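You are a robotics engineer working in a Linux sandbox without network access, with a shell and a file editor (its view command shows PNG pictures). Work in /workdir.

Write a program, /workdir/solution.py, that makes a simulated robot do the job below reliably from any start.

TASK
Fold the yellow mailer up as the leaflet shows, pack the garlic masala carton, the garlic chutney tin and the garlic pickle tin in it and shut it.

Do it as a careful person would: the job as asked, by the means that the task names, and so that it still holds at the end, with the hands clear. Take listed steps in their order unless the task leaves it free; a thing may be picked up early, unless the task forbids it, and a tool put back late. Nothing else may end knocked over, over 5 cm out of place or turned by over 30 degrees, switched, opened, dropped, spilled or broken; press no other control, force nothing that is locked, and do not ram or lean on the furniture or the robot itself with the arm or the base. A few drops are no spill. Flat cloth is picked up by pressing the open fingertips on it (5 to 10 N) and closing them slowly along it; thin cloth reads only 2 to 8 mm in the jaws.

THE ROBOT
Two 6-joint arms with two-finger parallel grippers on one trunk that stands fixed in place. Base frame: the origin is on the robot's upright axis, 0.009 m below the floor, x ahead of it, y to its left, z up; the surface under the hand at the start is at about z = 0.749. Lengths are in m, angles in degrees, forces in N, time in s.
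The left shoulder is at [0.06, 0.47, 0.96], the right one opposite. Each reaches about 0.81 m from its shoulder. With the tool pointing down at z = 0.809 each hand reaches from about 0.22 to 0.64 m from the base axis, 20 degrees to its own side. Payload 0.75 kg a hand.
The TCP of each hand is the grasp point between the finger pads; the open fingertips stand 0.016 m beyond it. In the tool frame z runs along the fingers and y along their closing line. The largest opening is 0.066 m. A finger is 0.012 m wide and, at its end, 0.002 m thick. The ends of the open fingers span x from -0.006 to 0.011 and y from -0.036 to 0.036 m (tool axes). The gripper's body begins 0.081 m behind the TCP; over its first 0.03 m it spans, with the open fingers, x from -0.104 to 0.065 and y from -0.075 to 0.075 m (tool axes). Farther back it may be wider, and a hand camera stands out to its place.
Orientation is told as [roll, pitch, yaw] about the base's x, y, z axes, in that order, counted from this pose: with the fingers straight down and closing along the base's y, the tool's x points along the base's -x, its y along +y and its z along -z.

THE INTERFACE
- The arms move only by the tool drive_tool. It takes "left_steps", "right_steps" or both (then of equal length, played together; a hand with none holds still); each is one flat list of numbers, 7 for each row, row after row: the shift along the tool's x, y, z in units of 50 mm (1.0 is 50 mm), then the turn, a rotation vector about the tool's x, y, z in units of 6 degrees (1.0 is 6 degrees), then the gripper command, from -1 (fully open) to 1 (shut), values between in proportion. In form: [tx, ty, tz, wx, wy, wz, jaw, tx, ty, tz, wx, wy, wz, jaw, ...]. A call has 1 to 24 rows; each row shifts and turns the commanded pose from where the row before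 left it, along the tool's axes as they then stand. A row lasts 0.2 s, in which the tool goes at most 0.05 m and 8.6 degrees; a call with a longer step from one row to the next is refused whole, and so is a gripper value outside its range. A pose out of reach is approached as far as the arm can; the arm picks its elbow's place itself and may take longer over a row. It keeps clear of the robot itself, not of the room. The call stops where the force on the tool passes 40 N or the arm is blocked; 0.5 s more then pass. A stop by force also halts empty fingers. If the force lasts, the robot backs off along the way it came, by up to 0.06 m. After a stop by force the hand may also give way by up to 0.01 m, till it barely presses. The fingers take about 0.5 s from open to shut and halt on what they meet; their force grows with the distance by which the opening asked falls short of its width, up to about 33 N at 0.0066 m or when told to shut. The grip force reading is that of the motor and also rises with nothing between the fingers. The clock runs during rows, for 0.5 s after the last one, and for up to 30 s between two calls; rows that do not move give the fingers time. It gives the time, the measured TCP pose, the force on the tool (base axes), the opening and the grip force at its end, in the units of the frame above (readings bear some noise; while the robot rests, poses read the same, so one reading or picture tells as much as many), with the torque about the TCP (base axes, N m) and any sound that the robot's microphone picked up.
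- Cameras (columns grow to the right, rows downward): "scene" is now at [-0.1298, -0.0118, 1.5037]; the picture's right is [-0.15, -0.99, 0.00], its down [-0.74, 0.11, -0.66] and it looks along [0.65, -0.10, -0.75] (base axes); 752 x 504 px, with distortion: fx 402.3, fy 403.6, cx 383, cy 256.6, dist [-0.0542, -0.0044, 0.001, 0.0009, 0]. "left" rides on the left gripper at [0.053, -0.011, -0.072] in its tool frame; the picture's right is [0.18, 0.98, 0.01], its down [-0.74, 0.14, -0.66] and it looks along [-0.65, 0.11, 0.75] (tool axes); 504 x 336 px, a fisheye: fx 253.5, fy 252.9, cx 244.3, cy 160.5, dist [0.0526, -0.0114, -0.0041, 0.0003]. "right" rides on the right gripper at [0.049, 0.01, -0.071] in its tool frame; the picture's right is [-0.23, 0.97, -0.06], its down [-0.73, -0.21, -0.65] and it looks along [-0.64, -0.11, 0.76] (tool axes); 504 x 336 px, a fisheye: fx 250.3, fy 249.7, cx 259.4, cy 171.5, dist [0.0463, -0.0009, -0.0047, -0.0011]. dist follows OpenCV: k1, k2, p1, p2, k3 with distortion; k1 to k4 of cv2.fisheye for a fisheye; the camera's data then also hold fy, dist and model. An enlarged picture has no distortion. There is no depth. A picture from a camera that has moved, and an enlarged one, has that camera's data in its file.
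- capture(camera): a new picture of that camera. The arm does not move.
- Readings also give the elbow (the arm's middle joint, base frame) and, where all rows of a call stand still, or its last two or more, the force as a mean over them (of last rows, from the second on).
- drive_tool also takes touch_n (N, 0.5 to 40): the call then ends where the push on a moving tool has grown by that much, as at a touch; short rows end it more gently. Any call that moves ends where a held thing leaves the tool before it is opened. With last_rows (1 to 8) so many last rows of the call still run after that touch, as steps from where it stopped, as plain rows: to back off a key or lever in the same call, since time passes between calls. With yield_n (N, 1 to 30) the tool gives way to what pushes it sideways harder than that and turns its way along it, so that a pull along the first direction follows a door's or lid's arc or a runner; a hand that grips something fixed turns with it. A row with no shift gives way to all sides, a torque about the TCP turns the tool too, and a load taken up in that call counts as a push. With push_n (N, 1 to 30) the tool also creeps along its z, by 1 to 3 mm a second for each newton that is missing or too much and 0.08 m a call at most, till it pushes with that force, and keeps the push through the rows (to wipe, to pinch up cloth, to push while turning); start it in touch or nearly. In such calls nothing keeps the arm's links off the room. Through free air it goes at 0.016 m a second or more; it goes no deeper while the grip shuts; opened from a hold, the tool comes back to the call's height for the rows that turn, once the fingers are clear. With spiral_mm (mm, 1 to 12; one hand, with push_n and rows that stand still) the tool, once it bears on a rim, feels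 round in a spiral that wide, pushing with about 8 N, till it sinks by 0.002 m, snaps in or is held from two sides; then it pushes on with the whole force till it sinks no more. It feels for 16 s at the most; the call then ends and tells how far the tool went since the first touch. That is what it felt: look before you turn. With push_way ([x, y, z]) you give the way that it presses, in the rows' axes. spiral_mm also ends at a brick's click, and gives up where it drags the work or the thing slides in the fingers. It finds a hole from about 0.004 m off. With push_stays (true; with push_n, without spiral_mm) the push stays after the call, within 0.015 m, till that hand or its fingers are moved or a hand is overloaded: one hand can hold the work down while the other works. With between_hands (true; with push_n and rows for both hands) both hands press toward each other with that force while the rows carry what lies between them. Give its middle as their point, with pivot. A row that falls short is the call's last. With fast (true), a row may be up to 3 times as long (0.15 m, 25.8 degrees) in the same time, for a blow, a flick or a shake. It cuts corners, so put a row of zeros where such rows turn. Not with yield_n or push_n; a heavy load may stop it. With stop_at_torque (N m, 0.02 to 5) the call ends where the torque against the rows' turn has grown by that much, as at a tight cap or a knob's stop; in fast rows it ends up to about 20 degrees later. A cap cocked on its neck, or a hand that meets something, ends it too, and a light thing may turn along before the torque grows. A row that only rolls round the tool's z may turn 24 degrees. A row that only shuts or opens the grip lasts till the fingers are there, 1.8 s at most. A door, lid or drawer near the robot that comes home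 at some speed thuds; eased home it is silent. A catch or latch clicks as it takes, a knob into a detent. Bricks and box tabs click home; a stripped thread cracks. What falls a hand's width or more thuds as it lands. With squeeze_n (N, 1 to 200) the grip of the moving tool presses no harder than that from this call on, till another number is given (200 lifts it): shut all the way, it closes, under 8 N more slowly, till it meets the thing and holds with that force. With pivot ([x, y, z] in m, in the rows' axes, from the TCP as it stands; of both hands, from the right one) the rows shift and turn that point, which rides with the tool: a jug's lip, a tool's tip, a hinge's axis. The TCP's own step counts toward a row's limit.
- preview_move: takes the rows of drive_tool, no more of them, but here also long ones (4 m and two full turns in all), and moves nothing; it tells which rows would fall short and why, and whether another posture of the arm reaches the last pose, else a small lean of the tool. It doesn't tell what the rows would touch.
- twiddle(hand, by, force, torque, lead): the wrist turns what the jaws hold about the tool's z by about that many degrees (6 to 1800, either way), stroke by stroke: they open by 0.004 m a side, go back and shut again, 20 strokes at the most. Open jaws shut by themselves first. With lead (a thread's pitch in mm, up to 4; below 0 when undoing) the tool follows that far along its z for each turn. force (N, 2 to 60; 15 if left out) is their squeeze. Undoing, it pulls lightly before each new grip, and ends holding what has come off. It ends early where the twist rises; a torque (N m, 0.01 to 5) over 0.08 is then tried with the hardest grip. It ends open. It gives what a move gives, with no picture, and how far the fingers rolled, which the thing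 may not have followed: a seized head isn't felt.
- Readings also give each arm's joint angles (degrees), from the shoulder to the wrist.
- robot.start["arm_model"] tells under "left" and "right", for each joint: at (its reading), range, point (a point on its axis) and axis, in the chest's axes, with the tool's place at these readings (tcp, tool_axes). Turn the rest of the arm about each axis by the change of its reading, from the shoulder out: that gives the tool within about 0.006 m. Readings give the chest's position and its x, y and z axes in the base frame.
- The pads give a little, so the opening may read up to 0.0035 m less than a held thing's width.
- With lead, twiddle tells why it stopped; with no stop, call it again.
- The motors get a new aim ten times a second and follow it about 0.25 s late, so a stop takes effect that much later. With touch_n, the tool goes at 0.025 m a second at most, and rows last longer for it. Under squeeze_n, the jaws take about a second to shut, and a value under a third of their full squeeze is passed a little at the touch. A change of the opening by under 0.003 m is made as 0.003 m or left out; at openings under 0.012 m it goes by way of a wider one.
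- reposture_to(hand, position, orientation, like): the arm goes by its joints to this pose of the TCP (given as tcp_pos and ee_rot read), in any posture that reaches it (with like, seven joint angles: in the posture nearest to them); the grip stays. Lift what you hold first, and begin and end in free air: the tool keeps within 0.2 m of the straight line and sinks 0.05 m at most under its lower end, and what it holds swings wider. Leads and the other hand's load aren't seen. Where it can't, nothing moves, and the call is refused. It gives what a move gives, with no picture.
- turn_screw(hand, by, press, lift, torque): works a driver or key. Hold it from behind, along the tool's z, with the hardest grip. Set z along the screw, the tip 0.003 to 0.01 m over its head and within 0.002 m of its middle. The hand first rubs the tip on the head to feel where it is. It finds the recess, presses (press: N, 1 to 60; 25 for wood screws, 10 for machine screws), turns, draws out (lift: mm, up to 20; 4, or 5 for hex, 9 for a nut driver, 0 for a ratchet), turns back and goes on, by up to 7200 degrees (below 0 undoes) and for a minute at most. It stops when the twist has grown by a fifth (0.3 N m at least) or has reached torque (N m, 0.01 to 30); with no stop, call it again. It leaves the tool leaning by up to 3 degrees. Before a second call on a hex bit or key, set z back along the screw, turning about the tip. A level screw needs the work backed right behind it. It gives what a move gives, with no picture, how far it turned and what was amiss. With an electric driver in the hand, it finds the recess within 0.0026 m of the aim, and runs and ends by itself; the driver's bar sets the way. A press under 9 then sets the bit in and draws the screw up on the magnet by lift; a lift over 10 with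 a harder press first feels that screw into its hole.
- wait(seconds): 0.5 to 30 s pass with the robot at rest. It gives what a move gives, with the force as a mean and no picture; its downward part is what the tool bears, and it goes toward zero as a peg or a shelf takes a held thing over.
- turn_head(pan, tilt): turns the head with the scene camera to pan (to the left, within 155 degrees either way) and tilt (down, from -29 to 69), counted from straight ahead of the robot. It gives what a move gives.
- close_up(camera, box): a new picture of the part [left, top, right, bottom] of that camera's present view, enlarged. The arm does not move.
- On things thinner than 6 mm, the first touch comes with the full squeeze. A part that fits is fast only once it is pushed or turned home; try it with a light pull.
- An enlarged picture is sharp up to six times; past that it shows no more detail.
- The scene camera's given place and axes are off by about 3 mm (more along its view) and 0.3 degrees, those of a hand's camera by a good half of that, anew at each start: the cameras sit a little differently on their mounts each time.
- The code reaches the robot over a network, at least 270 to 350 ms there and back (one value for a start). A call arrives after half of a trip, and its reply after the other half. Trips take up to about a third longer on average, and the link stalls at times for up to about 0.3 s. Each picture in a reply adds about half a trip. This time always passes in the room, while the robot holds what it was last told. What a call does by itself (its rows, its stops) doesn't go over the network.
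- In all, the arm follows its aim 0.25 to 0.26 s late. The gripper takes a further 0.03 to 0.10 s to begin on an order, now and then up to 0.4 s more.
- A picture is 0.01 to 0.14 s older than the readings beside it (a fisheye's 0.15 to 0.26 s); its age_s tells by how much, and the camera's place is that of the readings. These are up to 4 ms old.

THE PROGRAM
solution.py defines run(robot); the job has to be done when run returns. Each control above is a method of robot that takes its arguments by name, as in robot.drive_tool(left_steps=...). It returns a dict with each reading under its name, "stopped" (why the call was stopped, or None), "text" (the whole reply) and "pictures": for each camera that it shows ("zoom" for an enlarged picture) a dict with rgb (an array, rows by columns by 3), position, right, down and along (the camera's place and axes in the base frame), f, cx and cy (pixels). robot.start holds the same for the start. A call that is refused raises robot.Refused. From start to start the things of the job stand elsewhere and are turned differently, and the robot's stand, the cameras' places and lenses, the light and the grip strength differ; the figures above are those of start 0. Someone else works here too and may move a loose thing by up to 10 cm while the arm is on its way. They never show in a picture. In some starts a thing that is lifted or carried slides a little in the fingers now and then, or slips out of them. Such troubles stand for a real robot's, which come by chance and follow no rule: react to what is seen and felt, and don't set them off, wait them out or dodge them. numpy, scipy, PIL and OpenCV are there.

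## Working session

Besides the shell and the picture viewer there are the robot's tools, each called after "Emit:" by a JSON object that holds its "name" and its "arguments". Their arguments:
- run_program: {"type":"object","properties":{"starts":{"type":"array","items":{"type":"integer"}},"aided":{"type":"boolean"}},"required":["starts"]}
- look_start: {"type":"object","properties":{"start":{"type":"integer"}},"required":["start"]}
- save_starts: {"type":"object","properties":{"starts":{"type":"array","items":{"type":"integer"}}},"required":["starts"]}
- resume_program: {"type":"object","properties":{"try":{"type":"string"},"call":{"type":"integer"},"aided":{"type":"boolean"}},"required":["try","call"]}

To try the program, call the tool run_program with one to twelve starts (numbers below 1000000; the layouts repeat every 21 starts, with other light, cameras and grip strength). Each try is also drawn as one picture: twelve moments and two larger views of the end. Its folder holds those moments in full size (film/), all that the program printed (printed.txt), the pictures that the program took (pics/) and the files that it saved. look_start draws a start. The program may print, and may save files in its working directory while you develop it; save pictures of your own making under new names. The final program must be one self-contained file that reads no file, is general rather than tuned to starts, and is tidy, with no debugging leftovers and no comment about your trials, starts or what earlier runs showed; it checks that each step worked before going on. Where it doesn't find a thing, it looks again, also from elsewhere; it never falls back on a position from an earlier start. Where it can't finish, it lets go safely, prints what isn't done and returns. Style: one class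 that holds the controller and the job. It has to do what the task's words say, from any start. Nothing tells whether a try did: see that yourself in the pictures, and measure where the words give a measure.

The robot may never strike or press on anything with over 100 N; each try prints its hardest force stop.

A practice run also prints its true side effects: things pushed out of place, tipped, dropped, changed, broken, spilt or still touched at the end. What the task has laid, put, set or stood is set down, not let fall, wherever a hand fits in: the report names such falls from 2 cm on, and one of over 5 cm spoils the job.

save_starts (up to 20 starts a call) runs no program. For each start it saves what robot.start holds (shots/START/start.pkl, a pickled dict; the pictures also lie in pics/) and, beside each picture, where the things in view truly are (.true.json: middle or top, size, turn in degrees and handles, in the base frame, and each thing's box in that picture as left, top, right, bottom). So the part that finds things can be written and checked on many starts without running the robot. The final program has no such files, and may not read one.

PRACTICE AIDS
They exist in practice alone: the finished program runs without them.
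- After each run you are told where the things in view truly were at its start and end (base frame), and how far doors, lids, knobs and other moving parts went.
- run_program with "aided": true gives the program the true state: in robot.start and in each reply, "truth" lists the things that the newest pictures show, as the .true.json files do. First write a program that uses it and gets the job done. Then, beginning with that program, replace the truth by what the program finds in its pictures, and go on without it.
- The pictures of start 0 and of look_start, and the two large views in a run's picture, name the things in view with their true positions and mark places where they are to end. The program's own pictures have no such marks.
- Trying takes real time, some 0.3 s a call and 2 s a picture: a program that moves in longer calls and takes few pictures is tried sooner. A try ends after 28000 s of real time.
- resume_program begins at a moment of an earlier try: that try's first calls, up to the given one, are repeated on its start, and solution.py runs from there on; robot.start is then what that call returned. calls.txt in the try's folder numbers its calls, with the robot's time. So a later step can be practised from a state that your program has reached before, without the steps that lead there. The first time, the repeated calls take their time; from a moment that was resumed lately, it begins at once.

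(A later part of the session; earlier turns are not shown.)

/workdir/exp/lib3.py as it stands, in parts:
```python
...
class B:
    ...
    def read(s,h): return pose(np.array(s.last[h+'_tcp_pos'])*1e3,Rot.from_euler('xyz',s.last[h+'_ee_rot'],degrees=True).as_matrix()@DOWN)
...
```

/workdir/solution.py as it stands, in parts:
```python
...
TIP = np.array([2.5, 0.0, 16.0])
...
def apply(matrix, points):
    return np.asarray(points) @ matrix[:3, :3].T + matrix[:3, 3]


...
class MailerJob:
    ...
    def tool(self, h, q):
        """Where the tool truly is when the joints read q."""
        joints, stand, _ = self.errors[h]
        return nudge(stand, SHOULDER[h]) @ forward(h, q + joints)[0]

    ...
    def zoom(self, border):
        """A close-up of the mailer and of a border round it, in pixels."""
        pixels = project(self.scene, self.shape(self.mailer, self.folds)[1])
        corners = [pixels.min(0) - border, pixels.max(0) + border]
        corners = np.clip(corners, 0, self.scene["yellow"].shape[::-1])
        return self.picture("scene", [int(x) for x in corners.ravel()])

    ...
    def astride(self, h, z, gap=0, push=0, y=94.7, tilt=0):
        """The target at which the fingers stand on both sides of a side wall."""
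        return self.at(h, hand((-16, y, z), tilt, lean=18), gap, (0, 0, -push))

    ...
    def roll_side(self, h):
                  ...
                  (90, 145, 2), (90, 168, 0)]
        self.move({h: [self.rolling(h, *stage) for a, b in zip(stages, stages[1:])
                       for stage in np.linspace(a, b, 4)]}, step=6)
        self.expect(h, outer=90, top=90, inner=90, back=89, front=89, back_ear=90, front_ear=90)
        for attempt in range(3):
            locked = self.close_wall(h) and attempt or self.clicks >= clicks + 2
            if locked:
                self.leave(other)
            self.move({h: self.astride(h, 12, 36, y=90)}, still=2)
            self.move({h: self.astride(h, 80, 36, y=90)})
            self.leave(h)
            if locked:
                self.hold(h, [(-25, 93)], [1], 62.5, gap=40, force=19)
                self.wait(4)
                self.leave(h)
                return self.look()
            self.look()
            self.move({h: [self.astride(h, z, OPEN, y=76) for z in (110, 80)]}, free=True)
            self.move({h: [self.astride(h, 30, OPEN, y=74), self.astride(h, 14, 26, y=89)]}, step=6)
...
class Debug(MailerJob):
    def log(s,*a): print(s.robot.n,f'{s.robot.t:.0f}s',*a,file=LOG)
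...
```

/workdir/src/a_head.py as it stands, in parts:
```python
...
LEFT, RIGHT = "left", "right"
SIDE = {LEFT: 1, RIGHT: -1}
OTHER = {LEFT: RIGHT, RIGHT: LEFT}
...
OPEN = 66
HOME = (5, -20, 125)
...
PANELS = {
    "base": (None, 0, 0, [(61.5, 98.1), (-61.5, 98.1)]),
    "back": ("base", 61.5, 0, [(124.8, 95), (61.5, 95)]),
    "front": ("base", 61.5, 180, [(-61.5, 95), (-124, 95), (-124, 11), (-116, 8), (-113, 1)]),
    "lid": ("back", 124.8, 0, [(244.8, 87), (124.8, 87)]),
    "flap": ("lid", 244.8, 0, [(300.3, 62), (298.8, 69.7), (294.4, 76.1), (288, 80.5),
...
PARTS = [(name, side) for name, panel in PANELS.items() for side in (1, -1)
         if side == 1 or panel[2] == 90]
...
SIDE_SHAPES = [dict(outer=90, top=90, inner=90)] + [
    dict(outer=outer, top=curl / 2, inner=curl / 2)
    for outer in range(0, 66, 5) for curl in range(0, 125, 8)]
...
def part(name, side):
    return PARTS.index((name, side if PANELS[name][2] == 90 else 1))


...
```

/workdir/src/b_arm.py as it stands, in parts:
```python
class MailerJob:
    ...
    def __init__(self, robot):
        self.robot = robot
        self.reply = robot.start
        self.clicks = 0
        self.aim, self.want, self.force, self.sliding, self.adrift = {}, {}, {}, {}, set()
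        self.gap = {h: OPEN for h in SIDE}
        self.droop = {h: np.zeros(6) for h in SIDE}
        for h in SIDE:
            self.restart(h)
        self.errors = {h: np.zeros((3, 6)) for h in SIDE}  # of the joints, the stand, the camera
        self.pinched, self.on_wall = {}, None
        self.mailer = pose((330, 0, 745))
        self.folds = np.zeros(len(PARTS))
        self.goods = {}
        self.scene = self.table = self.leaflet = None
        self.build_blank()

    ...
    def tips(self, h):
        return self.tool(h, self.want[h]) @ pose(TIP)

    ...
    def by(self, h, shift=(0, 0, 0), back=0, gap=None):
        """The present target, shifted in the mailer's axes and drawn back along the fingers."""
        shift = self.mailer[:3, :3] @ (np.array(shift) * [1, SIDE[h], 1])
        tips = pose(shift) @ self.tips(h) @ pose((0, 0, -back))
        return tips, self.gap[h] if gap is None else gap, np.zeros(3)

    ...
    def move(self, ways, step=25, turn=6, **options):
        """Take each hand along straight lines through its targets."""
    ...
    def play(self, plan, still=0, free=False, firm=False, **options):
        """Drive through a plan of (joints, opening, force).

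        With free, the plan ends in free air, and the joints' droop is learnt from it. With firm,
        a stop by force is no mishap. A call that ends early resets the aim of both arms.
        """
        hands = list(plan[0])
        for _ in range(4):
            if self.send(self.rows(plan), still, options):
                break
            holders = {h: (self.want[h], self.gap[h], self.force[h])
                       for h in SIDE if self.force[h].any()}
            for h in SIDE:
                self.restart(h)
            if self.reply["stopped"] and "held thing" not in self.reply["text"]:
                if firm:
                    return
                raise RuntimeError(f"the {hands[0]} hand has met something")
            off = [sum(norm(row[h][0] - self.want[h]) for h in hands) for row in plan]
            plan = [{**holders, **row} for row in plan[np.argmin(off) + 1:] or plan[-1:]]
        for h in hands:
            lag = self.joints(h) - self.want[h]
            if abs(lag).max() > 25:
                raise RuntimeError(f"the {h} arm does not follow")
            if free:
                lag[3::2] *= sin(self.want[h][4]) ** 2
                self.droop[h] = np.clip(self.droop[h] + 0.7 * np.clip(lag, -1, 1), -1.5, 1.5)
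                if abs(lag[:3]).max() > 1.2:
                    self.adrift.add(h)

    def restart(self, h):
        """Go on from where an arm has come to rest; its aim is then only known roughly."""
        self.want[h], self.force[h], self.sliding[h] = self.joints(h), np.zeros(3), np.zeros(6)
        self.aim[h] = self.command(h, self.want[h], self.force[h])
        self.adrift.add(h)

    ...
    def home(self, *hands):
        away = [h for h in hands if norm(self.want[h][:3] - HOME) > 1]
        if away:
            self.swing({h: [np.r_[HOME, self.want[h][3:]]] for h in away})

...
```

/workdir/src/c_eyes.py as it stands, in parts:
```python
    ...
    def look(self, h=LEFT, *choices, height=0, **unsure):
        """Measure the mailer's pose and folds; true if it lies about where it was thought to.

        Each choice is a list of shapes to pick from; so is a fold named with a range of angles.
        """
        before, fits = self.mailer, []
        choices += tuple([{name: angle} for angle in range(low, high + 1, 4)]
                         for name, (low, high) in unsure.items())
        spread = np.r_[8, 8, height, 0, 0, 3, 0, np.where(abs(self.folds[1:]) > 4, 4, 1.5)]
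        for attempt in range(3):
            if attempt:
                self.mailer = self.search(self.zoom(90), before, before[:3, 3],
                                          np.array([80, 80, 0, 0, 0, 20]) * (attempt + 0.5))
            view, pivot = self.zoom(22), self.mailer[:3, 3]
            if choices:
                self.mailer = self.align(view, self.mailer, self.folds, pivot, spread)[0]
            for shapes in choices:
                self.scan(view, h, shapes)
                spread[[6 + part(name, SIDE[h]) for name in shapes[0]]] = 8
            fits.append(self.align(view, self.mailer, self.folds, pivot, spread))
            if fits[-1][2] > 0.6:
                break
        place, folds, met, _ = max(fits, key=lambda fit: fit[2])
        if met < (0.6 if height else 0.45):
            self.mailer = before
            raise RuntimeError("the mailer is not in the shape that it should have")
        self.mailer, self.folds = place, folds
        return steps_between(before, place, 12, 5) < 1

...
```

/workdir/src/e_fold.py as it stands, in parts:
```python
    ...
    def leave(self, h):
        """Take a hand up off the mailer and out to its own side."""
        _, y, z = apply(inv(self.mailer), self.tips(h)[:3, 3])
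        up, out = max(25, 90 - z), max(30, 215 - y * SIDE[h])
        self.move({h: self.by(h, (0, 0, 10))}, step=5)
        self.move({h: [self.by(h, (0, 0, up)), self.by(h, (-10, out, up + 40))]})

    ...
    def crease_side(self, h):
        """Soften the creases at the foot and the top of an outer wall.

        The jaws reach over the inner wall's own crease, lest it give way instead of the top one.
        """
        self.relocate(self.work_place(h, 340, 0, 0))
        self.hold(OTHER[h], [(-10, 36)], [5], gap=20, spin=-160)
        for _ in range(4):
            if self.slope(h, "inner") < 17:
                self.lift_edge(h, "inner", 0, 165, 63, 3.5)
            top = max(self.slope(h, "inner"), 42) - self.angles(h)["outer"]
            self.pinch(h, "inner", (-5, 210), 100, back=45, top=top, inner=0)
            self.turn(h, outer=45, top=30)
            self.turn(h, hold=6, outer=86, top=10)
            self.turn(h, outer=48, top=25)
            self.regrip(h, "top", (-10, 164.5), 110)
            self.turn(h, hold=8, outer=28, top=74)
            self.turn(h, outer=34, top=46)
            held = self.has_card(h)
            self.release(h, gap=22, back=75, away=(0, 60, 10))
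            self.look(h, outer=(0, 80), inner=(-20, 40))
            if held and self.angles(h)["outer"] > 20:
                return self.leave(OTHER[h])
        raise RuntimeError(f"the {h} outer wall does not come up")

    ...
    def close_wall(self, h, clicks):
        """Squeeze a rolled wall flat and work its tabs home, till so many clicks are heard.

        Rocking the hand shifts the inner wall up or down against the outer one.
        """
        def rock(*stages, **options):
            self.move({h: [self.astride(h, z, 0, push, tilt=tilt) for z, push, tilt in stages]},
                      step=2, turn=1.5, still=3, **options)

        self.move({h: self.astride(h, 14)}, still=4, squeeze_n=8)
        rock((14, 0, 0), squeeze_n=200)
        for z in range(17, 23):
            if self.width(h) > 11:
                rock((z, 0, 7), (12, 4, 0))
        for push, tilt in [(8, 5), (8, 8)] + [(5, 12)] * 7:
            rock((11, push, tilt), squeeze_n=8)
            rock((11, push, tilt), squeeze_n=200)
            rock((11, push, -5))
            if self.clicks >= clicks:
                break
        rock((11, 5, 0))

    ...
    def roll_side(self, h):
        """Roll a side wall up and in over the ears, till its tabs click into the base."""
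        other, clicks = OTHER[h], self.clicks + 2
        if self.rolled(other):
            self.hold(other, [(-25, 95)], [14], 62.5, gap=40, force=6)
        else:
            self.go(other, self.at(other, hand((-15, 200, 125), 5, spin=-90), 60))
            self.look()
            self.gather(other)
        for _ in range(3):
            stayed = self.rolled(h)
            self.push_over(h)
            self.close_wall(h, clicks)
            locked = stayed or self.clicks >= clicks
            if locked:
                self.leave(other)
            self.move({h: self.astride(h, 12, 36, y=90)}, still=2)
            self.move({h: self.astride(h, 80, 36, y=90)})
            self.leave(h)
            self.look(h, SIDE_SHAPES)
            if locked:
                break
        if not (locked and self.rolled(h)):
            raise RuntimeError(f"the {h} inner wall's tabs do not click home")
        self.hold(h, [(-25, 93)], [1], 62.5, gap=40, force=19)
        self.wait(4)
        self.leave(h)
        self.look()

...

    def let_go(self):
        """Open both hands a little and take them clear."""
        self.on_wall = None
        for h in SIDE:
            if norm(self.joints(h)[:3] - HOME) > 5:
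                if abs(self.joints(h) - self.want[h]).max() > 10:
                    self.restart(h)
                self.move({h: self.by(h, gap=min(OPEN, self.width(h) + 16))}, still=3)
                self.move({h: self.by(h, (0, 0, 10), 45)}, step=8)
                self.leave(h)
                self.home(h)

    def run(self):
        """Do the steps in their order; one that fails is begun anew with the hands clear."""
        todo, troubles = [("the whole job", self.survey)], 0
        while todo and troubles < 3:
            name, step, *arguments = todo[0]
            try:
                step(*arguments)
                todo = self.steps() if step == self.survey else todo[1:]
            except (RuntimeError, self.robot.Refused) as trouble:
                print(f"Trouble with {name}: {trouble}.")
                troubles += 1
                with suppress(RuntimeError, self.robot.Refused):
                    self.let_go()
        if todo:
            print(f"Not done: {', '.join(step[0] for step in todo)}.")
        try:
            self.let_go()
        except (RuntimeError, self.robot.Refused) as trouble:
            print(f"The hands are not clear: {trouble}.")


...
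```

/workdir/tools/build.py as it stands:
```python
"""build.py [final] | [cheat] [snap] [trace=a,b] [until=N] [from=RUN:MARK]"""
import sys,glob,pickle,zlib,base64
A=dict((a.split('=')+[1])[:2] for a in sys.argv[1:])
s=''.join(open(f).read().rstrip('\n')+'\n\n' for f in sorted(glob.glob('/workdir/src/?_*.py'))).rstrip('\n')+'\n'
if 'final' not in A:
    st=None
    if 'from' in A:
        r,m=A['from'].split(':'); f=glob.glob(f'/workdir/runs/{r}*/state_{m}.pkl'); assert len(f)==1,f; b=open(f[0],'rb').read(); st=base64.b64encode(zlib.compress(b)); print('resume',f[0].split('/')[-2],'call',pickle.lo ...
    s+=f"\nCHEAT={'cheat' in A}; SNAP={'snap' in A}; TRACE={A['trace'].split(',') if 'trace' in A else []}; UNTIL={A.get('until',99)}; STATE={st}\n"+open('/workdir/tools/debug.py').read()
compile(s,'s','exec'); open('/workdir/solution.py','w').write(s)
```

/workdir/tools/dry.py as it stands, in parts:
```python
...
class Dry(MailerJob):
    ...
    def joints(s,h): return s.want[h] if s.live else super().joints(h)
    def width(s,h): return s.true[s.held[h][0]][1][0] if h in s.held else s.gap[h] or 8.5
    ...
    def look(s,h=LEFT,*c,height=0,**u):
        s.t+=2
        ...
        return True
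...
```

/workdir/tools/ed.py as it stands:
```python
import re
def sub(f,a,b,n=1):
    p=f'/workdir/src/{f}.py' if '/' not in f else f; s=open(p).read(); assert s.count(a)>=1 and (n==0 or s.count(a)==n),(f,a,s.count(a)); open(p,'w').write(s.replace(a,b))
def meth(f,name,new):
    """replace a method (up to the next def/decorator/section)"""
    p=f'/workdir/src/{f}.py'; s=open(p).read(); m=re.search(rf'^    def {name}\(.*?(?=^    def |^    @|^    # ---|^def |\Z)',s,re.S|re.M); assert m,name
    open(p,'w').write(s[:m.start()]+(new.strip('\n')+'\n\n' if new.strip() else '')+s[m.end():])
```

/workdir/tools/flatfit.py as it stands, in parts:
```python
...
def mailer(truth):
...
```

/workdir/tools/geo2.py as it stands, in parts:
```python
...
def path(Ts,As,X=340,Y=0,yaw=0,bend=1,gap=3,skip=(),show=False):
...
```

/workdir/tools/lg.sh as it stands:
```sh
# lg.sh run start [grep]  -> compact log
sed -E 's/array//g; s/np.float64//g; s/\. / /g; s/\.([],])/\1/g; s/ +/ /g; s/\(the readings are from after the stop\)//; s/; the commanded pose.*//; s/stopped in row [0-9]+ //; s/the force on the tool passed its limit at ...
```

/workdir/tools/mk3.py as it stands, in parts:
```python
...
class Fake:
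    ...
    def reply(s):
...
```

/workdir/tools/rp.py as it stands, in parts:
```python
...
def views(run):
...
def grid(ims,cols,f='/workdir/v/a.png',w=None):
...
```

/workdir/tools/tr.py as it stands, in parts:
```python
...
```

```bash
cd /workdir && export OMP_NUM_THREADS=1 && python - <<'E'
import sys; sys.path.insert(0,'tools')
from ed import *
f='e_fold'
sub(f,'self.look(h, outer=(0, 80), inner=(-20, 40))','self.look(h, SIDE_SHAPES)')
sub('b_arm','''        self.pinched, self.on_wall = {}, None
''','''        self.pinched, self.on_wall, self.busy = {}, None, LEFT
''')
sub('b_arm','''        self.folds = np.zeros(len(PARTS))
''','''        self.folds, self.seen_folds = np.zeros((2, len(PARTS)))
''')
sub('b_arm','''        hands = list(plan[0])
''','''        hands = list(plan[0])
        self.busy = hands[0]
''')
sub('c_eyes','self.mailer, self.folds = place, folds\n','self.mailer, self.folds, self.seen_folds = place, folds, folds.copy()\n')
meth(f,'let_go','''
    def let_go(self):
        """Set down what is carried, open the hands and take them clear, the busy one first."""
        self.on_wall = None
        for h in (self.busy, OTHER[self.busy]):
            if norm(self.joints(h)[:3] - HOME) > 5:
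                if abs(self.joints(h) - self.want[h]).max() > 10:
                    self.restart(h)
                if self.gap[h] == 0 and self.width(h) > 35:
                    drop = (self.mailer - self.tips(h))[2, 3] + 9
                    self.move({h: self.by(h, (0, 0, drop))}, step=5, firm=True, touch_n=18)
                self.move({h: self.by(h, gap=min(OPEN, self.width(h) + 16))}, still=3, firm=True)
                self.move({h: self.by(h, (0, 0, 10), 45)}, step=8, firm=True)
                self.leave(h)
                self.home(h)

    def take_stock(self):
        """Measure the folds anew that have been bent since the last look."""
        bent = {h: [name for name in PANELS if (self.folds - self.seen_folds)[part(name, side)]]
                for h, side in SIDE.items()}
        h = max(SIDE, key=lambda h: len(bent[h]))
        self.look(h, *([SIDE_SHAPES] if {*bent[h]} & {*SIDE_SHAPES[0]} else []),
                  **{name: (0, 100) for name in bent[h] if name not in SIDE_SHAPES[0]})
''')
sub(f,'troubles < 3','troubles < 5')
sub(f,'''                    self.let_go()
        if todo''','''                    self.let_go()
                    self.take_stock()
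        if todo''')
E
python tools/dry.py "[12]" card; python tools/build.py snap trace=close_wall from=061_start33:8 until=9
```

```text
12 1505s [345.   0.] ~l  8 | ~r  8 | p->[ 445. -375.] 0 | c->[430. 420.] 0 | m->[ 520. -450.] 0 | fold_ears.turn hands 20,l cam-lfront -1,l cam-lfront_ear -1,l d405-lwing 0,l d405-llid 1,r cam-lfront -1,r cam-rfront_ear -1,r d405-rwing 0,r d405-llid 1 | fold_ears.release l cam-lfront 1,l cam-lfront_ear 0,l d405-lwing 0,r cam-lfront 1,r cam-rfront_ear -1,r d405-rwing 0 | crease_side.turn r d405-lflap 2,hands 24,l d405-lflap 2 | roll_side.gather l rail-lwing 0 | roll_side.push_over r sing 11,r fing-rinner -1,r rail-rinner 0,hands 20,l sing 11,l fing-linner -1,l rail-linner 0,l d405-llid 2,l d405-lwing 0 | roll_side.close_wall r fing-router -1,r fing-rinner -1,l fing-louter -1,l fing-linner -1 | roll_side.close_wall.rock r fing-router -1,r fing-rinner -1,r fing-rfront_ear -1,r fing-rtop -1,l fing-louter -1,l fing-linner -1,l fing-lfront_ear -1,l fing-ltop -1 | roll_side.leave l rail-lwing 3 | fold_wing.turn l rail-lflap 3,r rail-lflap 3 | shut_lid.cup r fing-llid -1,r cam-lflap 2,r sing 10 | shut_lid r sing 11
resume 061_start33 call 391
```

```bash
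cd /workdir; grep -c "def take_stock" solution.py; grep -o "^CHEAT.*UNTIL=[0-9]*" solution.py
```

```text
1
CHEAT=False; SNAP=True; TRACE=['close_wall']; UNTIL=9
```

Emit:
{"name": "resume_program", "arguments": {"try": "061_start33", "call": 391, "aided": true}}

```text
start 33: the program ran to its end; ended at 2483 s after 1173 calls; force stops 0; side effects: none; picture: runs/064_start33/film.png
truly, at the start (base frame, m): yellow mailer middle [0.27, -0.109, 0.742], turned -80.0 degrees; garlic masala carton middle [0.569, -0.23, 0.751], turned 175.0 degrees; yellow mailer inside top [0.274, -0.108, 0.744], turned -80.0 degrees; garlic chutney tin middle [0.322, 0.317, 0.751], turned -57.0 degrees; garlic pickle tin middle [0.439, -0.326, 0.752], turned -16.0 degrees; yellow mailer left back ear middle [0.339, 0.028, 0.742], turned to 0.0 degrees (shut 90.0, open 0.0); yellow mailer left lid wing middle [0.433, 0.034, 0.742], turned to 0.0 degrees (shut 90.0, open 0.0); yellow mailer left wall top middle [0.241, 0.054, 0.742], turned to 0.0 degrees (shut 90.0, open 0.0); yellow mailer left outer wall middle [0.247, 0.019, 0.742], turned to 0.0 degrees (shut 90.0, open 0.0); yellow mailer left inner wall middle [0.234, 0.087, 0.742], turned to 0.0 degrees (shut 90.0, open 0.0); yellow mailer back wall middle [0.362, -0.092, 0.742], turned to -0.0 degrees (shut 90.0, open 0.0); yellow mailer lid middle [0.452, -0.075, 0.742], turned to -0.0 degrees (shut 90.0, open 0.0); yellow mailer right inner wall middle [0.306, -0.304, 0.742], turned to 0.0 degrees (shut 90.0, open 0.0); yellow mailer left front ear middle [0.158, -0.005, 0.742], turned to -0.0 degrees (shut 90.0, open 0.0); yellow mailer right wall top middle [0.3, -0.271, 0.742], turned to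 0.0 degrees (shut 90.0, open 0.0); yellow mailer right back ear middle [0.383, -0.212, 0.742], turned to 0.0 degrees (shut 90.0, open 0.0)
truly, at the end (base frame, m): yellow mailer middle [0.245, 0.312, 0.742], turned -91.0 degrees; garlic masala carton middle [0.567, -0.397, 0.751], turned 175.0 degrees; yellow mailer inside top [0.249, 0.312, 0.744], turned -91.0 degrees; garlic chutney tin middle [0.437, 0.419, 0.751], turned -57.0 degrees; garlic pickle tin middle [0.446, -0.381, 0.752], turned -16.0 degrees; yellow mailer tuck flap middle [0.311, 0.311, 0.953], turned to 0.0 degrees (shut 90.0, open 0.0); yellow mailer left lid wing middle [0.312, 0.421, 0.866], turned to -0.7 degrees (shut 90.0, open 0.0); yellow mailer lid middle [0.309, 0.311, 0.865], turned to 0.4 degrees (shut 90.0, open 0.0); yellow mailer left inner wall middle [0.248, 0.423, 0.809], turned to 69.7 degrees (shut 90.0, open 0.0); yellow mailer right lid wing middle [0.307, 0.2, 0.866], turned to -0.2 degrees (shut 90.0, open 0.0); yellow mailer left wall top middle [0.248, 0.451, 0.794], turned to 38.4 degrees (shut 90.0, open 0.0); yellow mailer left back ear middle [0.282, 0.409, 0.773], turned to 85.6 degrees (shut 90.0, open 0.0); yellow mailer back wall middle [0.307, 0.311, 0.774], turned to 88.5 degrees (shut 90.0, open 0.0); yellow mailer left front ear middle [0.212, 0.41, 0.773], turned to 85.7 degrees (shut 90.0, open 0.0); yellow mailer left outer wall middle [0.248, 0.431, 0.767], turned to 49.9 degrees (shut 90.0, open 0.0); yellow mailer right wall top middle [0.243, 0.217, 0.805], turned to 87.7 degrees (shut 90.0, open 0.0)
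truly, parts that move: yellow mailer left back ear turns from 90 (shut) to 0 (open) degrees: 0 at the start, 0 to 90 on the way, 85.6 at the end; yellow mailer left lid wing turns from 90 (shut) to 0 (open) degrees: 0 at the start, -0.7 to 0 on the way, -0.7 at the end; yellow mailer left wall top turns from 90 (shut) to 0 (open) degrees: 0 at the start, 0 to 67.8 on the way, 38.4 at the end; yellow mailer left outer wall turns from 90 (shut) to 0 (open) degrees: 0 at the start, 0 to 90.5 on the way, 49.9 at the end; yellow mailer left inner wall turns from 90 (shut) to 0 (open) degrees: 0 at the start, 0 to 122.7 on the way, 69.7 at the end; yellow mailer back wall turns from 90 (shut) to 0 (open) degrees: -0 at the start, -0 to 88.6 on the way, 88.5 at the end; yellow mailer lid turns from 90 (shut) to 0 (open) degrees: -0 at the start, -1.4 to 0.5 on the way, 0.4 at the end; yellow mailer right inner wall turns from 90 (shut) to 0 (open) degrees: 0 at the start, 0 to 91.6 on the way, 91.6 at the end
Trouble with 9: the mailer is not in the shape that it should have.
Trouble with 9: the mailer is not in the shape that it should have.
Trouble with 9: the left arm does not follow.
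Trouble with 9: the left inner wall's tabs do not click home.
Trouble with 9: the left arm does not follow.
Not done: 9.
```

```bash
cd /workdir && export OMP_NUM_THREADS=1 && python tools/tr.py 064_start33 'roll_side' 'Lt|Li' > /tmp/t.txt; sed -E 's/close_wall//' /tmp/t.txt | cut -c1-110 | head -48; W=130 bash tools/lg.sh 064 33 'look|FAILED' | head -12
```

```text
393 4.hold:11.look:13  M [0 0 0 0] Lt28 Li28
397 4.hold:15.look:13  M [0 0 0 0] Lt28 Li28
404 12.:9 l w10.0 off[-2.8 -0.9 -2. ] F7 M [0 0 1 0] Lt56 Li122
406 12.:10.r l w8.5 off[-2.8 -0.1 -2.3] F12 M [0 0 1 0] Lt59 Li120
408 12.:15.r l w9.2 off[-2.9 -0.5 0.1] F11 M [0 0 1 0] Lt60 Li120
410 12.:16.r l w8.9 off[-2.9 -0.4 0.1] F12 M [0 0 1 0] Lt60 Li119
412 12.:17.r l w8.9 off[-2.7 0.2 -0.6] F21 M [0 0 1 0] Lt62 Li118
414 12.:15.r l w10.6 off[-4.3 0.1 -3.6] F15 M [-1  2  1  0] Lt62 Li118
416 12.:16.r l w10.2 off[-4.4 0.4 -3.7] F13 M [-2  2  1  0] Lt62 Li117
418 12.:17.r l w9.0 off[-4.5 2.1 -4.3] F16 M [-2  2  1  0] Lt65 Li115
420 12.:15.r l w14.5 off[-4.9 1.4 -5.6] F15 M [-4  4  0  0] Lt62 Li114
422 12.:16.r l w13.0 off[-4.5 3.9 -5.9] F7 M [-6  6 -1  0] Lt64 Li113
424 12.:17.r l w9.2 off[-4.5 4.4 -6.8] F14 M [-5  4  0  0] Lt67 Li113
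426 12.:15.r l w13.5 off[-4.3 4.6 -7.7] F9 M [-6  7 -1  0] Lt62 Li114
428 12.:16.r l w12.2 off[-3.6 6.6 -7.9] F9 M [-6  8 -1  0] Lt63 Li114
430 12.:17.r l w9.0 off[-5.8 3.7 -7.8] F11 M [-4  4  1  0] Lt65 Li115
432 12.:15.r l w9.2 off[-5. 5.4 -8. ] F11 M [-10   6  -3   8] Lt64 Li116
434 12.:16.r l w8.5 off[-4.9 5.8 -7.9] F8 M [-10   6  -3   8] Lt64 Li116
436 12.:17.r l w9.2 off[-6.6 3.6 -7.7] F12 M [-4  4  2  0] Lt66 Li114
438 12.:15.r l w9.0 off[-5.4 5.2 -8.2] F10 M [-10   5  -2   8] Lt63 Li116
440 12.:16.r l w8.5 off[-5. 5.4 -8.1] F9 M [-10   6  -3   8] Lt64 Li116
442 12.:17.r l w9.2 off[-6.6 3.9 -7.6] F12 M [-4  4  2  0] Lt65 Li115
444 12.:15.r l w9.0 off[-6.1 5.3 -7.9] F11 M [-11   5  -3   8] Lt63 Li117
446 12.:16.r l w8.5 off[-5.6 5.5 -7.7] F9 M [-11   6  -3   8] Lt63 Li117
448 12.:17.r l w9.0 off[-7.1 3.8 -7.1] F12 M [-5  4  1  0] Lt65 Li115
450 12.:15.r l w9.0 off[-6.2 6.6 -8. ] F11 M [-11   7  -3   8] Lt62 Li117
452 12.:16.r l w8.5 off[-6. 6.4 -7.9] F11 M [-11   7  -3   8] Lt63 Li117
454 12.:17.r l w9.0 off[-6.9 3.8 -6.6] F12 M [-5  4  1  0] Lt65 Li115
456 12.:15.r l w8.9 off[-5.8 6.6 -7.7] F11 M [-11   7  -3   8] Lt62 Li117
458 12.:16.r l w8.5 off[-6.1 6.7 -7.7] F11 M [-11   7  -3   8] Lt62 Li117
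460 12.:17.r l w9.2 off[-7. 3.5 -6.1] F13 M [-5  4  1  1] Lt64 Li115
462 12.:20.r l w8.5 off[-7.8 3.9 -7.4] F11 M [-7  4  0  0] Lt62 Li118
467 19.look:13  M [-34 154 -11  37] Lt49 Li102
468 19.look:11  M [-34 154 -11  37] Lt49 Li102
469 19.look:13  M [-34 154 -11  37] Lt49 Li102
470 19.look:11  M [-34 154 -11  37] Lt49 Li102
471 19.look:13  M [-34 154 -11  37] Lt49 Li102
488 4.hold:11.look:13  M [-43 158  -1   0] Lt38
492 4.hold:15.look:13  M [-43 158  -1   0]
498 12.:9 l w8.5 off[-1.8 0. -0.5] F3 M [-44 157  -1   0] Lt60 Li120
500 12.:10.r l w8.5 off[-1.8 0. -0.5] F3 M [-44 157  -1   0] Lt60 Li119
502 12.:15.r l w9.0 off[-1.7 -0.4 1.9] F8 M [-44 157  -1   0] Lt60 Li119
504 12.:16.r l w9.0 off[-1.7 -0.4 1.9] F9 M [-44 157  -1   0] Lt61 Li119
506 12.:17.r l w8.9 off[-1.6 0.3 1.1] F21 M [-44 157  -1   0] Lt62 Li117
508 12.:15.r l w10.6 off[-3. -0.4 -1. ] F12 M [-45 158   0   0] Lt62 Li117
510 12.:16.r l w10.0 off[-3.1 0.1 -1.1] F9 M [-45 159  -1   0] Lt63 Li117
512 12.:17.r l w9.0 off[-3.3 2. -1.7] F17 M [-46 159  -1   0] Lt66 Li113
514 12.:15.r l w14.1 off[-3.7 1.3 -3.4] F10 M [-47 161  -1   0] Lt61 Li114
393 936s look roll_side:4.hold:11 True met0.82 M[325.4 -17.6 745.1 1 ] err[-2.6 3.4 3.1 1 ] b88 f89 Lbe82 Rbe88 Lfe83 Rfe87(90) Lo
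397 942s look roll_side:4.hold:15 True met0.83 M[325.3 -17.7 745.1 1 ] err[-2.7 3.3 3.1 1 ] b88 f89 Lbe82 Rbe88 Lfe83 Rfe87(90) Lo
471 1077s LOOK FAILED roll_side:19 met0.28 M[325.3 -17.7 745.1 1 ] err[31.3 -150.7 -84.9 12 ] TILT37.0 b89 f89 Lbe90 Rbe88 Lfe90 R
486 1109s look take_stock:5 False met0.75 M[281.4 139.1 745.1 -0.5] err[-3.6 2.1 3.1 0.5] b90(88) f89 Lbe87(86) Rbe98 Lfe96(86!!) 
488 1125s look roll_side:4.hold:11 True met0.74 M[281.4 139.1 745.1 -0.4] err[-3.6 2.1 3.1 0.6] b90 f89 Lbe87 Rbe99 Lfe96 Rfe98(90
492 1131s look roll_side:4.hold:15 True met0.84 M[281.3 139.1 745.1 -0.5] err[-3.7 2.1 3.1 0.5] b90 f89 Lbe87(86) Rbe99 Lfe95(86!!
565 1263s LOOK FAILED roll_side:19 met0.20 M[281.3 139.1 745.1 -0.5] err[31.3 -157.9 -77.9 12.5] TILT41.0 b89 f89 Lbe90 Rbe99 Lfe9
580 1294s look take_stock:5 False met0.77 M[240 322 745.1 2 ] err[-3 -0 3.1 -0 ] b91(88) f0(89!!) Lbe14(86!!) Rbe99 Lfe0(86!!) Rfe
582 1312s look roll_side:4.hold:11 True met0.76 M[239.6 321.8 745.1 1.9] err[-3.4 -0.2 3.1 -0.1] b90 Lbe5(86!!) Rbe99 Rfe98(90!!) 
592 1324s look roll_side:4.hold:15 True met0.71 M[240 321.8 745.1 2.1] err[-3 -0.2 3.1 0.1] b91 f0(89!!) Rbe99 Rfe98(90!!) Ro91 Lt
677 1473s look take_stock:5 True met0.81 M[240.6 312.3 745.1 -0.9] err[-4.4 0.3 3.1 0.1] b90(88) f83 Lbe85 Rbe99 Lfe91(86) Rfe101 
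679 1482s look roll_side:4.hold:11 True met0.80 M[241.2 312.7 745.1 -0.7] err[-3.8 0.7 3.1 0.3] b90 f83 Lbe85 Rbe99 Lfe92 Rfe100(9
```

```bash
cd /workdir && export OMP_NUM_THREADS=1; python tools/build.py snap trace=close_wall from=061_start33:8 until=9 && cat >> solution.py <<'E'
def cw(self,h,clicks):
    def rock(*stages, **options):
        self.move({h: [self.astride(h, z, 0, push, tilt=tilt) for z, push, tilt in stages]}, step=2, turn=1.5, still=3, firm=True, **options); self.zoom(30); self.log('   >','x',stages[-1],f'w{self.width(h):.1f} off{(apply(self.tool(h,self.joints(h)),TIP)-self.tips(h)[:3,3])@self.mailer[:3,:3]} F{norm(self.reply[h+"_ft_force"]):.0f}')
    self.move({h: self.astride(h, 18)}, still=4, squeeze_n=8)
    rock((18,0,0),squeeze_n=200)
    for st in [(16,8,0),(16,14,0),(16,14,-5),(16,14,-9),(16,14,0),(16,14,-9),(16,20,-9),(16,20,0),(16,20,-9),(16,20,0),(16,20,-12),(16,20,0),(16,20,-12)]:
        if self.clicks<clicks: rock(st)
    rock((14,5,0))
    if self.clicks<clicks: raise KeyError
Debug.close_wall=cw
E
```

```text
resume 061_start33 call 391
```

Emit:
{"name": "resume_program", "arguments": {"try": "061_start33", "call": 391, "aided": true}}

```text
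start 33: the program ran to its end; ended at 1015 s after 42 calls; force stops 0; side effects: parcel right roll is still touched; parcel left side is still touched; parcel left inner is still touched; parcel front is still touched; picture: runs/065_start33/film.png
truly, at the start (base frame, m): yellow mailer middle [0.27, -0.109, 0.742], turned -80.0 degrees; garlic masala carton middle [0.569, -0.23, 0.751], turned 175.0 degrees; yellow mailer inside top [0.274, -0.108, 0.744], turned -80.0 degrees; garlic chutney tin middle [0.322, 0.317, 0.751], turned -57.0 degrees; garlic pickle tin middle [0.439, -0.326, 0.752], turned -16.0 degrees; yellow mailer left back ear middle [0.339, 0.028, 0.742], turned to 0.0 degrees (shut 90.0, open 0.0); yellow mailer left lid wing middle [0.433, 0.034, 0.742], turned to 0.0 degrees (shut 90.0, open 0.0); yellow mailer left wall top middle [0.241, 0.054, 0.742], turned to 0.0 degrees (shut 90.0, open 0.0); yellow mailer left outer wall middle [0.247, 0.019, 0.742], turned to 0.0 degrees (shut 90.0, open 0.0); yellow mailer left inner wall middle [0.234, 0.087, 0.742], turned to 0.0 degrees (shut 90.0, open 0.0); yellow mailer back wall middle [0.362, -0.092, 0.742], turned to -0.0 degrees (shut 90.0, open 0.0); yellow mailer lid middle [0.452, -0.075, 0.742], turned to -0.0 degrees (shut 90.0, open 0.0); yellow mailer right inner wall middle [0.306, -0.304, 0.742], turned to 0.0 degrees (shut 90.0, open 0.0); yellow mailer left front ear middle [0.158, -0.005, 0.742], turned to -0.0 degrees (shut 90.0, open 0.0); yellow mailer right wall top middle [0.3, -0.271, 0.742], turned to 0.0 degrees (shut 90.0, open 0.0); yellow mailer right back ear middle [0.383, -0.212, 0.742], turned to 0.0 degrees (shut 90.0, open 0.0)
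truly, at the end (base frame, m): yellow mailer middle [0.325, -0.019, 0.743], turned -87.0 degrees; garlic masala carton middle [0.567, -0.397, 0.751], turned 175.0 degrees; yellow mailer inside top [0.329, -0.019, 0.745], turned -87.0 degrees; garlic chutney tin middle [0.437, 0.419, 0.751], turned -57.0 degrees; garlic pickle tin middle [0.446, -0.381, 0.752], turned -16.0 degrees; yellow mailer left front ear middle [0.285, 0.074, 0.775], turned to 89.9 degrees (shut 90.0, open 0.0); yellow mailer left outer wall middle [0.321, 0.079, 0.775], turned to 90.3 degrees (shut 90.0, open 0.0); yellow mailer left inner wall middle [0.321, 0.073, 0.779], turned to 117.8 degrees (shut 90.0, open 0.0); yellow mailer right wall top middle [0.329, -0.114, 0.806], turned to 88.8 degrees (shut 90.0, open 0.0); yellow mailer right front ear middle [0.293, -0.116, 0.774], turned to 89.5 degrees (shut 90.0, open 0.0); yellow mailer left wall top middle [0.32, 0.076, 0.808], turned to 61.9 degrees (shut 90.0, open 0.0); yellow mailer right outer wall middle [0.329, -0.117, 0.775], turned to 89.5 degrees (shut 90.0, open 0.0); yellow mailer right inner wall middle [0.329, -0.11, 0.775], turned to 90.5 degrees (shut 90.0, open 0.0); yellow mailer left back ear middle [0.356, 0.077, 0.775], turned to 89.9 degrees (shut 90.0, open 0.0); yellow mailer right lid wing middle [0.395, -0.127, 0.868], turned to 0.2 degrees (shut 90.0, open 0.0); yellow mailer front wall middle [0.262, -0.022, 0.774], turned to 86.5 degrees (shut 90.0, open 0.0)
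truly, parts that move: yellow mailer left back ear turns from 90 (shut) to 0 (open) degrees: 0 at the start, 0 to 90 on the way, 89.9 at the end; yellow mailer left lid wing turns from 90 (shut) to 0 (open) degrees: 0 at the start, -0.7 to 0 on the way, -0.7 at the end; yellow mailer left wall top turns from 90 (shut) to 0 (open) degrees: 0 at the start, 0 to 70.1 on the way, 61.9 at the end; yellow mailer left outer wall turns from 90 (shut) to 0 (open) degrees: 0 at the start, 0 to 90.5 on the way, 90.3 at the end; yellow mailer left inner wall turns from 90 (shut) to 0 (open) degrees: 0 at the start, 0 to 123.1 on the way, 117.8 at the end; yellow mailer back wall turns from 90 (shut) to 0 (open) degrees: -0 at the start, -0 to 87.4 on the way, 87.4 at the end; yellow mailer lid turns from 90 (shut) to 0 (open) degrees: -0 at the start, -0.7 to -0 on the way, -0.7 at the end; yellow mailer right inner wall turns from 90 (shut) to 0 (open) degrees: 0 at the start, 0 to 90.6 on the way, 90.5 at the end
~~~~~~~^^
  File "solution.py", line 1456, in run
    step(*arguments)
    ~~~~^^^^^^^^^^^^
  File "solution.py", line 1563, in do
    def do(n,f,*a): s.log('STEP',n); getattr(s,f)(*a); s.done+=1; s.mark()
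                                     ~~~~~~~~~~~~^^^^
  File "solution.py", line 1332, in roll_side
    self.close_wall(h, clicks)
    ~~~~~~~~~~~~~~~^^^^^^^^^^^
  File "solution.py", line 1576, in cw
    if self.clicks<clicks: raise KeyError
                           ^^^^^^^^^^^^^^
KeyError
```

```bash
cd /workdir && export OMP_NUM_THREADS=1; python tools/tr.py 065_start33 'roll_side' 'Lt|Li|f|b' | cut -c1-120
```

```text
393 4.hold:11.look:13  M [0 0 0 0] Lt28 Li28
397 4.hold:15.look:13  M [0 0 0 0] b87 f88 Lt28 Li28
405 12 (18, 0, 0) w8.3 off[-4.9 -0.2 -3.8] F11 M [-1  1  1  1] f88 Lt58 Li121
407 12 (16, 8, 0) w8.3 off[-6.2 0.4 -4.1] F15 M [-2  1  2  0] f88 Lt60 Li120
409 12 (16, 14, 0) w8.3 off[-6.3 0.5 -4.3] F20 M [-2  1  2  0] f88 Lt60 Li119
411 12 (16, 14, -5) w8.9 off[-6.4 0.7 -4.8] F22 M [-2  1  2  0] f88 Lt62 Li118
413 12 (16, 14, -9) w11.1 off[-6.6 1.6 -5.3] F25 M [-2  1  2  0] f88 Lt63 Li117
415 12 (16, 14, 0) w8.3 off[-7.9 0.5 -6.3] F14 M [-3  2  2  0] f88 Lt62 Li118
417 12 (16, 14, -9) w10.6 off[-8. 1.6 -6.8] F22 M [-3  2  2  0] f88 Lt64 Li116
419 12 (16, 20, -9) w10.8 off[-9. 1.7 -7.3] F28 M [-3  2  2  0] f88 Lt64 Li116
421 12 (16, 20, 0) w8.3 off[-11.6 0.7 -8.3] F17 M [-4  2  3  0] f88 Lt64 Li116
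423 12 (16, 20, -9) w10.6 off[-12.4 1.3 -9.3] F27 M [-4  2  3  0] f88 Lt66 Li114
425 12 (16, 20, 0) w8.3 off[-12.7 1.1 -10.3] F16 M [-5  3  3  0] f88 Lt65 Li115
427 12 (16, 20, -12) w14.5 off[-14.4 3.2 -12. ] F31 M [-5  2  3  0] f88 Lt70 Li110
429 12 (16, 20, 0) w8.4 off[-16.5 0.7 -13.4] F17 M [-6  3  4  0] f88 Lt68 Li112
431 12 (16, 20, -12) w14.1 off[-17.8 2.9 -12.6] F32 M [-6  3  5  0] f88 Lt69 Li111
433 12 (14, 5, 0) w8.5 off[-10.3 0.6 -9.9] F16 M [-3  2  3  1] f86 Lt62 Li118
```

```bash
cd /workdir && export OMP_NUM_THREADS=1; python - <<'E'
import sys; sys.path.insert(0,'tools')
from ed import *
f='e_fold'
sub(f,'''        for push, tilt in [(8, 5), (8, 8)] + [(5, 12)] * 7:
            rock((11, push, tilt), squeeze_n=8)
            rock((11, push, tilt), squeeze_n=200)
            rock((11, push, -5))
''','''        for z in np.linspace(11, 19, 14):
            rock((z, 8, 5), squeeze_n=8)
            rock((z, 8, 5), squeeze_n=200)
            rock((z, 8, -5))
''')
sub(f,'''            self.move({h: self.astride(h, 12, 36, y=90)}, still=2)
            self.move({h: self.astride(h, 80, 36, y=90)})
''','''            gap, y = (36, 90) if locked else (OPEN, 86)
            self.move({h: self.astride(h, 12, gap, y=y)}, still=2)
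            self.move({h: self.astride(h, 80, gap, y=y)})
''')
meth(f,'take_stock','''
    def take_stock(self):
        """Measure the folds anew that have been bent since the last look."""
        ranges = np.sort([self.folds, self.seen_folds], 0).T.clip(0, 92).astype(int) + [-4, 8]
        bent = {h: {name: ranges[part(name, side)] for name in PANELS
                    if np.ptp(ranges[part(name, side)]) > 16} for h, side in SIDE.items()}
        h = max(SIDE, key=lambda h: len(bent[h]))
        others = {name: span for name, span in bent[h].items() if name not in SIDE_SHAPES[0]}
        self.look(h, *[SIDE_SHAPES] * (len(others) < len(bent[h])), **others)
''')
E
python tools/build.py snap trace=close_wall:17 from=061_start33:8 until=9 && sed -i 's/troubles < 5/troubles < 1/' solution.py
```

```text
resume 061_start33 call 391
```

Emit:
{"name": "resume_program", "arguments": {"try": "061_start33", "call": 391, "aided": true}}

```text
start 33: the program ran to its end; ended at 1129 s after 94 calls; force stops 0; side effects: parcel left side is still touched; parcel left inner is still touched; picture: runs/066_start33/film.png
truly, at the start (base frame, m): yellow mailer middle [0.27, -0.109, 0.742], turned -80.0 degrees; garlic masala carton middle [0.569, -0.23, 0.751], turned 175.0 degrees; yellow mailer inside top [0.274, -0.108, 0.744], turned -80.0 degrees; garlic chutney tin middle [0.322, 0.317, 0.751], turned -57.0 degrees; garlic pickle tin middle [0.439, -0.326, 0.752], turned -16.0 degrees; yellow mailer left back ear middle [0.339, 0.028, 0.742], turned to 0.0 degrees (shut 90.0, open 0.0); yellow mailer left lid wing middle [0.433, 0.034, 0.742], turned to 0.0 degrees (shut 90.0, open 0.0); yellow mailer left wall top middle [0.241, 0.054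, 0.742], turned to 0.0 degrees (shut 90.0, open 0.0); yellow mailer left outer wall middle [0.247, 0.019, 0.742], turned to 0.0 degrees (shut 90.0, open 0.0); yellow mailer left inner wall middle [0.234, 0.087, 0.742], turned to 0.0 degrees (shut 90.0, open 0.0); yellow mailer back wall middle [0.362, -0.092, 0.742], turned to -0.0 degrees (shut 90.0, open 0.0); yellow mailer lid middle [0.452, -0.075, 0.742], turned to -0.0 degrees (shut 90.0, open 0.0); yellow mailer right inner wall middle [0.306, -0.304, 0.742], turned to 0.0 degrees (shut 90.0, open 0.0); yellow mailer left front ear middle [0.158, -0.005, 0.742], turned to -0.0 degrees (shut 90.0, open 0.0); yellow mailer right wall top middle [0.3, -0.271, 0.742], turned to 0.0 degrees (shut 90.0, open 0.0); yellow mailer right back ear middle [0.383, -0.212, 0.742], turned to 0.0 degrees (shut 90.0, open 0.0)
truly, at the end (base frame, m): yellow mailer middle [0.293, 0.456, 0.846], turned -76.0 degrees; garlic masala carton middle [0.567, -0.397, 0.751], turned 175.0 degrees; yellow mailer inside top [0.296, 0.459, 0.845], turned -76.0 degrees; garlic chutney tin middle [0.437, 0.42, 0.751], turned -58.0 degrees; garlic pickle tin middle [0.446, -0.381, 0.752], turned -16.0 degrees; yellow mailer left inner wall middle [0.317, 0.515, 0.98], turned to 71.7 degrees (shut 90.0, open 0.0); yellow mailer left wall top middle [0.293, 0.536, 0.985], turned to 38.2 degrees (shut 90.0, open 0.0); yellow mailer left outer wall middle [0.285, 0.524, 0.954], turned to 23.4 degrees (shut 90.0, open 0.0); yellow mailer left front ear middle [0.284, 0.476, 0.954], turned to 81.6 degrees (shut 90.0, open 0.0); yellow mailer left back ear middle [0.323, 0.527, 0.925], turned to 80.4 degrees (shut 90.0, open 0.0); yellow mailer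 left lid wing middle [0.415, 0.52, 0.96], turned to -0.7 degrees (shut 90.0, open 0.0); yellow mailer front wall middle [0.284, 0.399, 0.885], turned to 88.4 degrees (shut 90.0, open 0.0); yellow mailer back wall middle [0.353, 0.489, 0.834], turned to 88.4 degrees (shut 90.0, open 0.0); yellow mailer lid middle [0.43, 0.457, 0.871], turned to -0.4 degrees (shut 90.0, open 0.0); yellow mailer tuck flap middle [0.504, 0.425, 0.907], turned to -0.0 degrees (shut 90.0, open 0.0); yellow mailer right inner wall middle [0.333, 0.392, 0.786], turned to 90.6 degrees (shut 90.0, open 0.0)
truly, parts that move: yellow mailer left back ear turns from 90 (shut) to 0 (open) degrees: 0 at the start, 0 to 90 on the way, 80.4 at the end; yellow mailer left lid wing turns from 90 (shut) to 0 (open) degrees: 0 at the start, -0.7 to 0 on the way, -0.7 at the end; yellow mailer left wall top turns from 90 (shut) to 0 (open) degrees: 0 at the start, 0 to 74.5 on the way, 38.2 at the end; yellow mailer left outer wall turns from 90 (shut) to 0 (open) degrees: 0 at the start, 0 to 90.5 on the way, 23.4 at the end; yellow mailer left inner wall turns from 90 (shut) to 0 (open) degrees: 0 at the start, 0 to 122.5 on the way, 71.7 at the end; yellow mailer back wall turns from 90 (shut) to 0 (open) degrees: -0 at the start, -0 to 88.4 on the way, 88.4 at the end; yellow mailer lid turns from 90 (shut) to 0 (open) degrees: -0 at the start, -0.7 to -0 on the way, -0.4 at the end; yellow mailer right inner wall turns from 90 (shut) to 0 (open) degrees: 0 at the start, 0 to 90.6 on the way, 90.6 at the end
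Trouble with 9: the mailer is not in the shape that it should have.
Not done: 9.
```

```bash
cd /workdir && export OMP_NUM_THREADS=1 && python tools/tr.py 066_start33 'roll_side' 'Lt|Li|f|b' | cut -c1-120 | head -20; python - <<'E'
exec(open('/workdir/tools/rp.py').read())
V=[v for v in views('066_start33') if v['cam']=='zoom']
k=[i for i,v in enumerate(V) if 'close_wall' in v['where']]
grid([cv2.imread(V[i]['file']) for i in (k[0],k[5],k[-1],k[-1]+2)],2,w=700)
E
```

```text
393 4.hold:11.look:13  M [0 0 0 0] Lt28 Li28
397 4.hold:15.look:13  M [0 0 0 0] b87 f88 Lt28 Li28
408 12.close_wall:17.r l w8.9 off[-2.6 -0.8 -0.7] F20 M [0 0 1 0] f88 Lt62 Li118
412 12.close_wall:17.r l w8.9 off[-2.9 -0.1 -3.9] F13 M [-1  0  1  0] f88 Lt65 Li115
416 12.close_wall:17.r l w8.9 off[-6.2 0.5 -5.9] F18 M [-2  1  2  0] f88 Lt67 Li113
420 12.close_wall:17.r l w8.9 off[-8. 0.9 -7.8] F15 M [-4  2  3  0] f88 Lt73 Li107
424 12.close_wall:17.r l w9.2 off[-7.6 1.4 -9.3] F12 M [-4  2  3  0] f88 Lt74 Li106
428 12.close_wall:17.r l w9.2 off[-7.7 1.9 -10.8] F12 M [-4  3  3  0] f88 Lt74 Li106
432 12.close_wall:17.r l w9.0 off[-8.4 3.1 -11.2] F10 M [-4  4  3  0] f88 Lt74 Li106
436 12.close_wall:17.r l w9.2 off[-8.1 3.5 -12.3] F11 M [-5  5  3  0] f88 Lt74 Li107
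440 12.close_wall:17.r l w9.2 off[-7.8 4.2 -12.5] F11 M [-5  5  3  0] f88 Lt72 Li108
444 12.close_wall:17.r l w9.0 off[-7.4 5. -12. ] F11 M [-4  6  2  0] f88 Lt72 Li108
448 12.close_wall:17.r l w9.0 off[-7.4 5.3 -12.7] F11 M [-4  6  3  1] f88 Lt70 Li110
452 12.close_wall:17.r l w9.0 off[-9.3 5. -12.8] F11 M [-6  6  2  1] f88 Lt70 Li110
456 12.close_wall:17.r l w9.0 off[-8.3 4.8 -12.4] F11 M [-6  6  2  1] f88 Lt70 Li110
460 12.close_wall:17.r l w9.0 off[-8.5 4.8 -13.2] F11 M [-6  6  2  1] f88 Lt70 Li110
466 20.look:13  M [-16 149  -2  33] b88 f88 Lt39 Li71
467 20.look:11  M [-16 149  -2  33] b88 f88 Lt39 Li71
468 20.look:13  M [-16 149  -2  33] b88 f88 Lt39 Li71
469 20.look:11  M [-16 149  -2  33] b88 f88 Lt39 Li71
```

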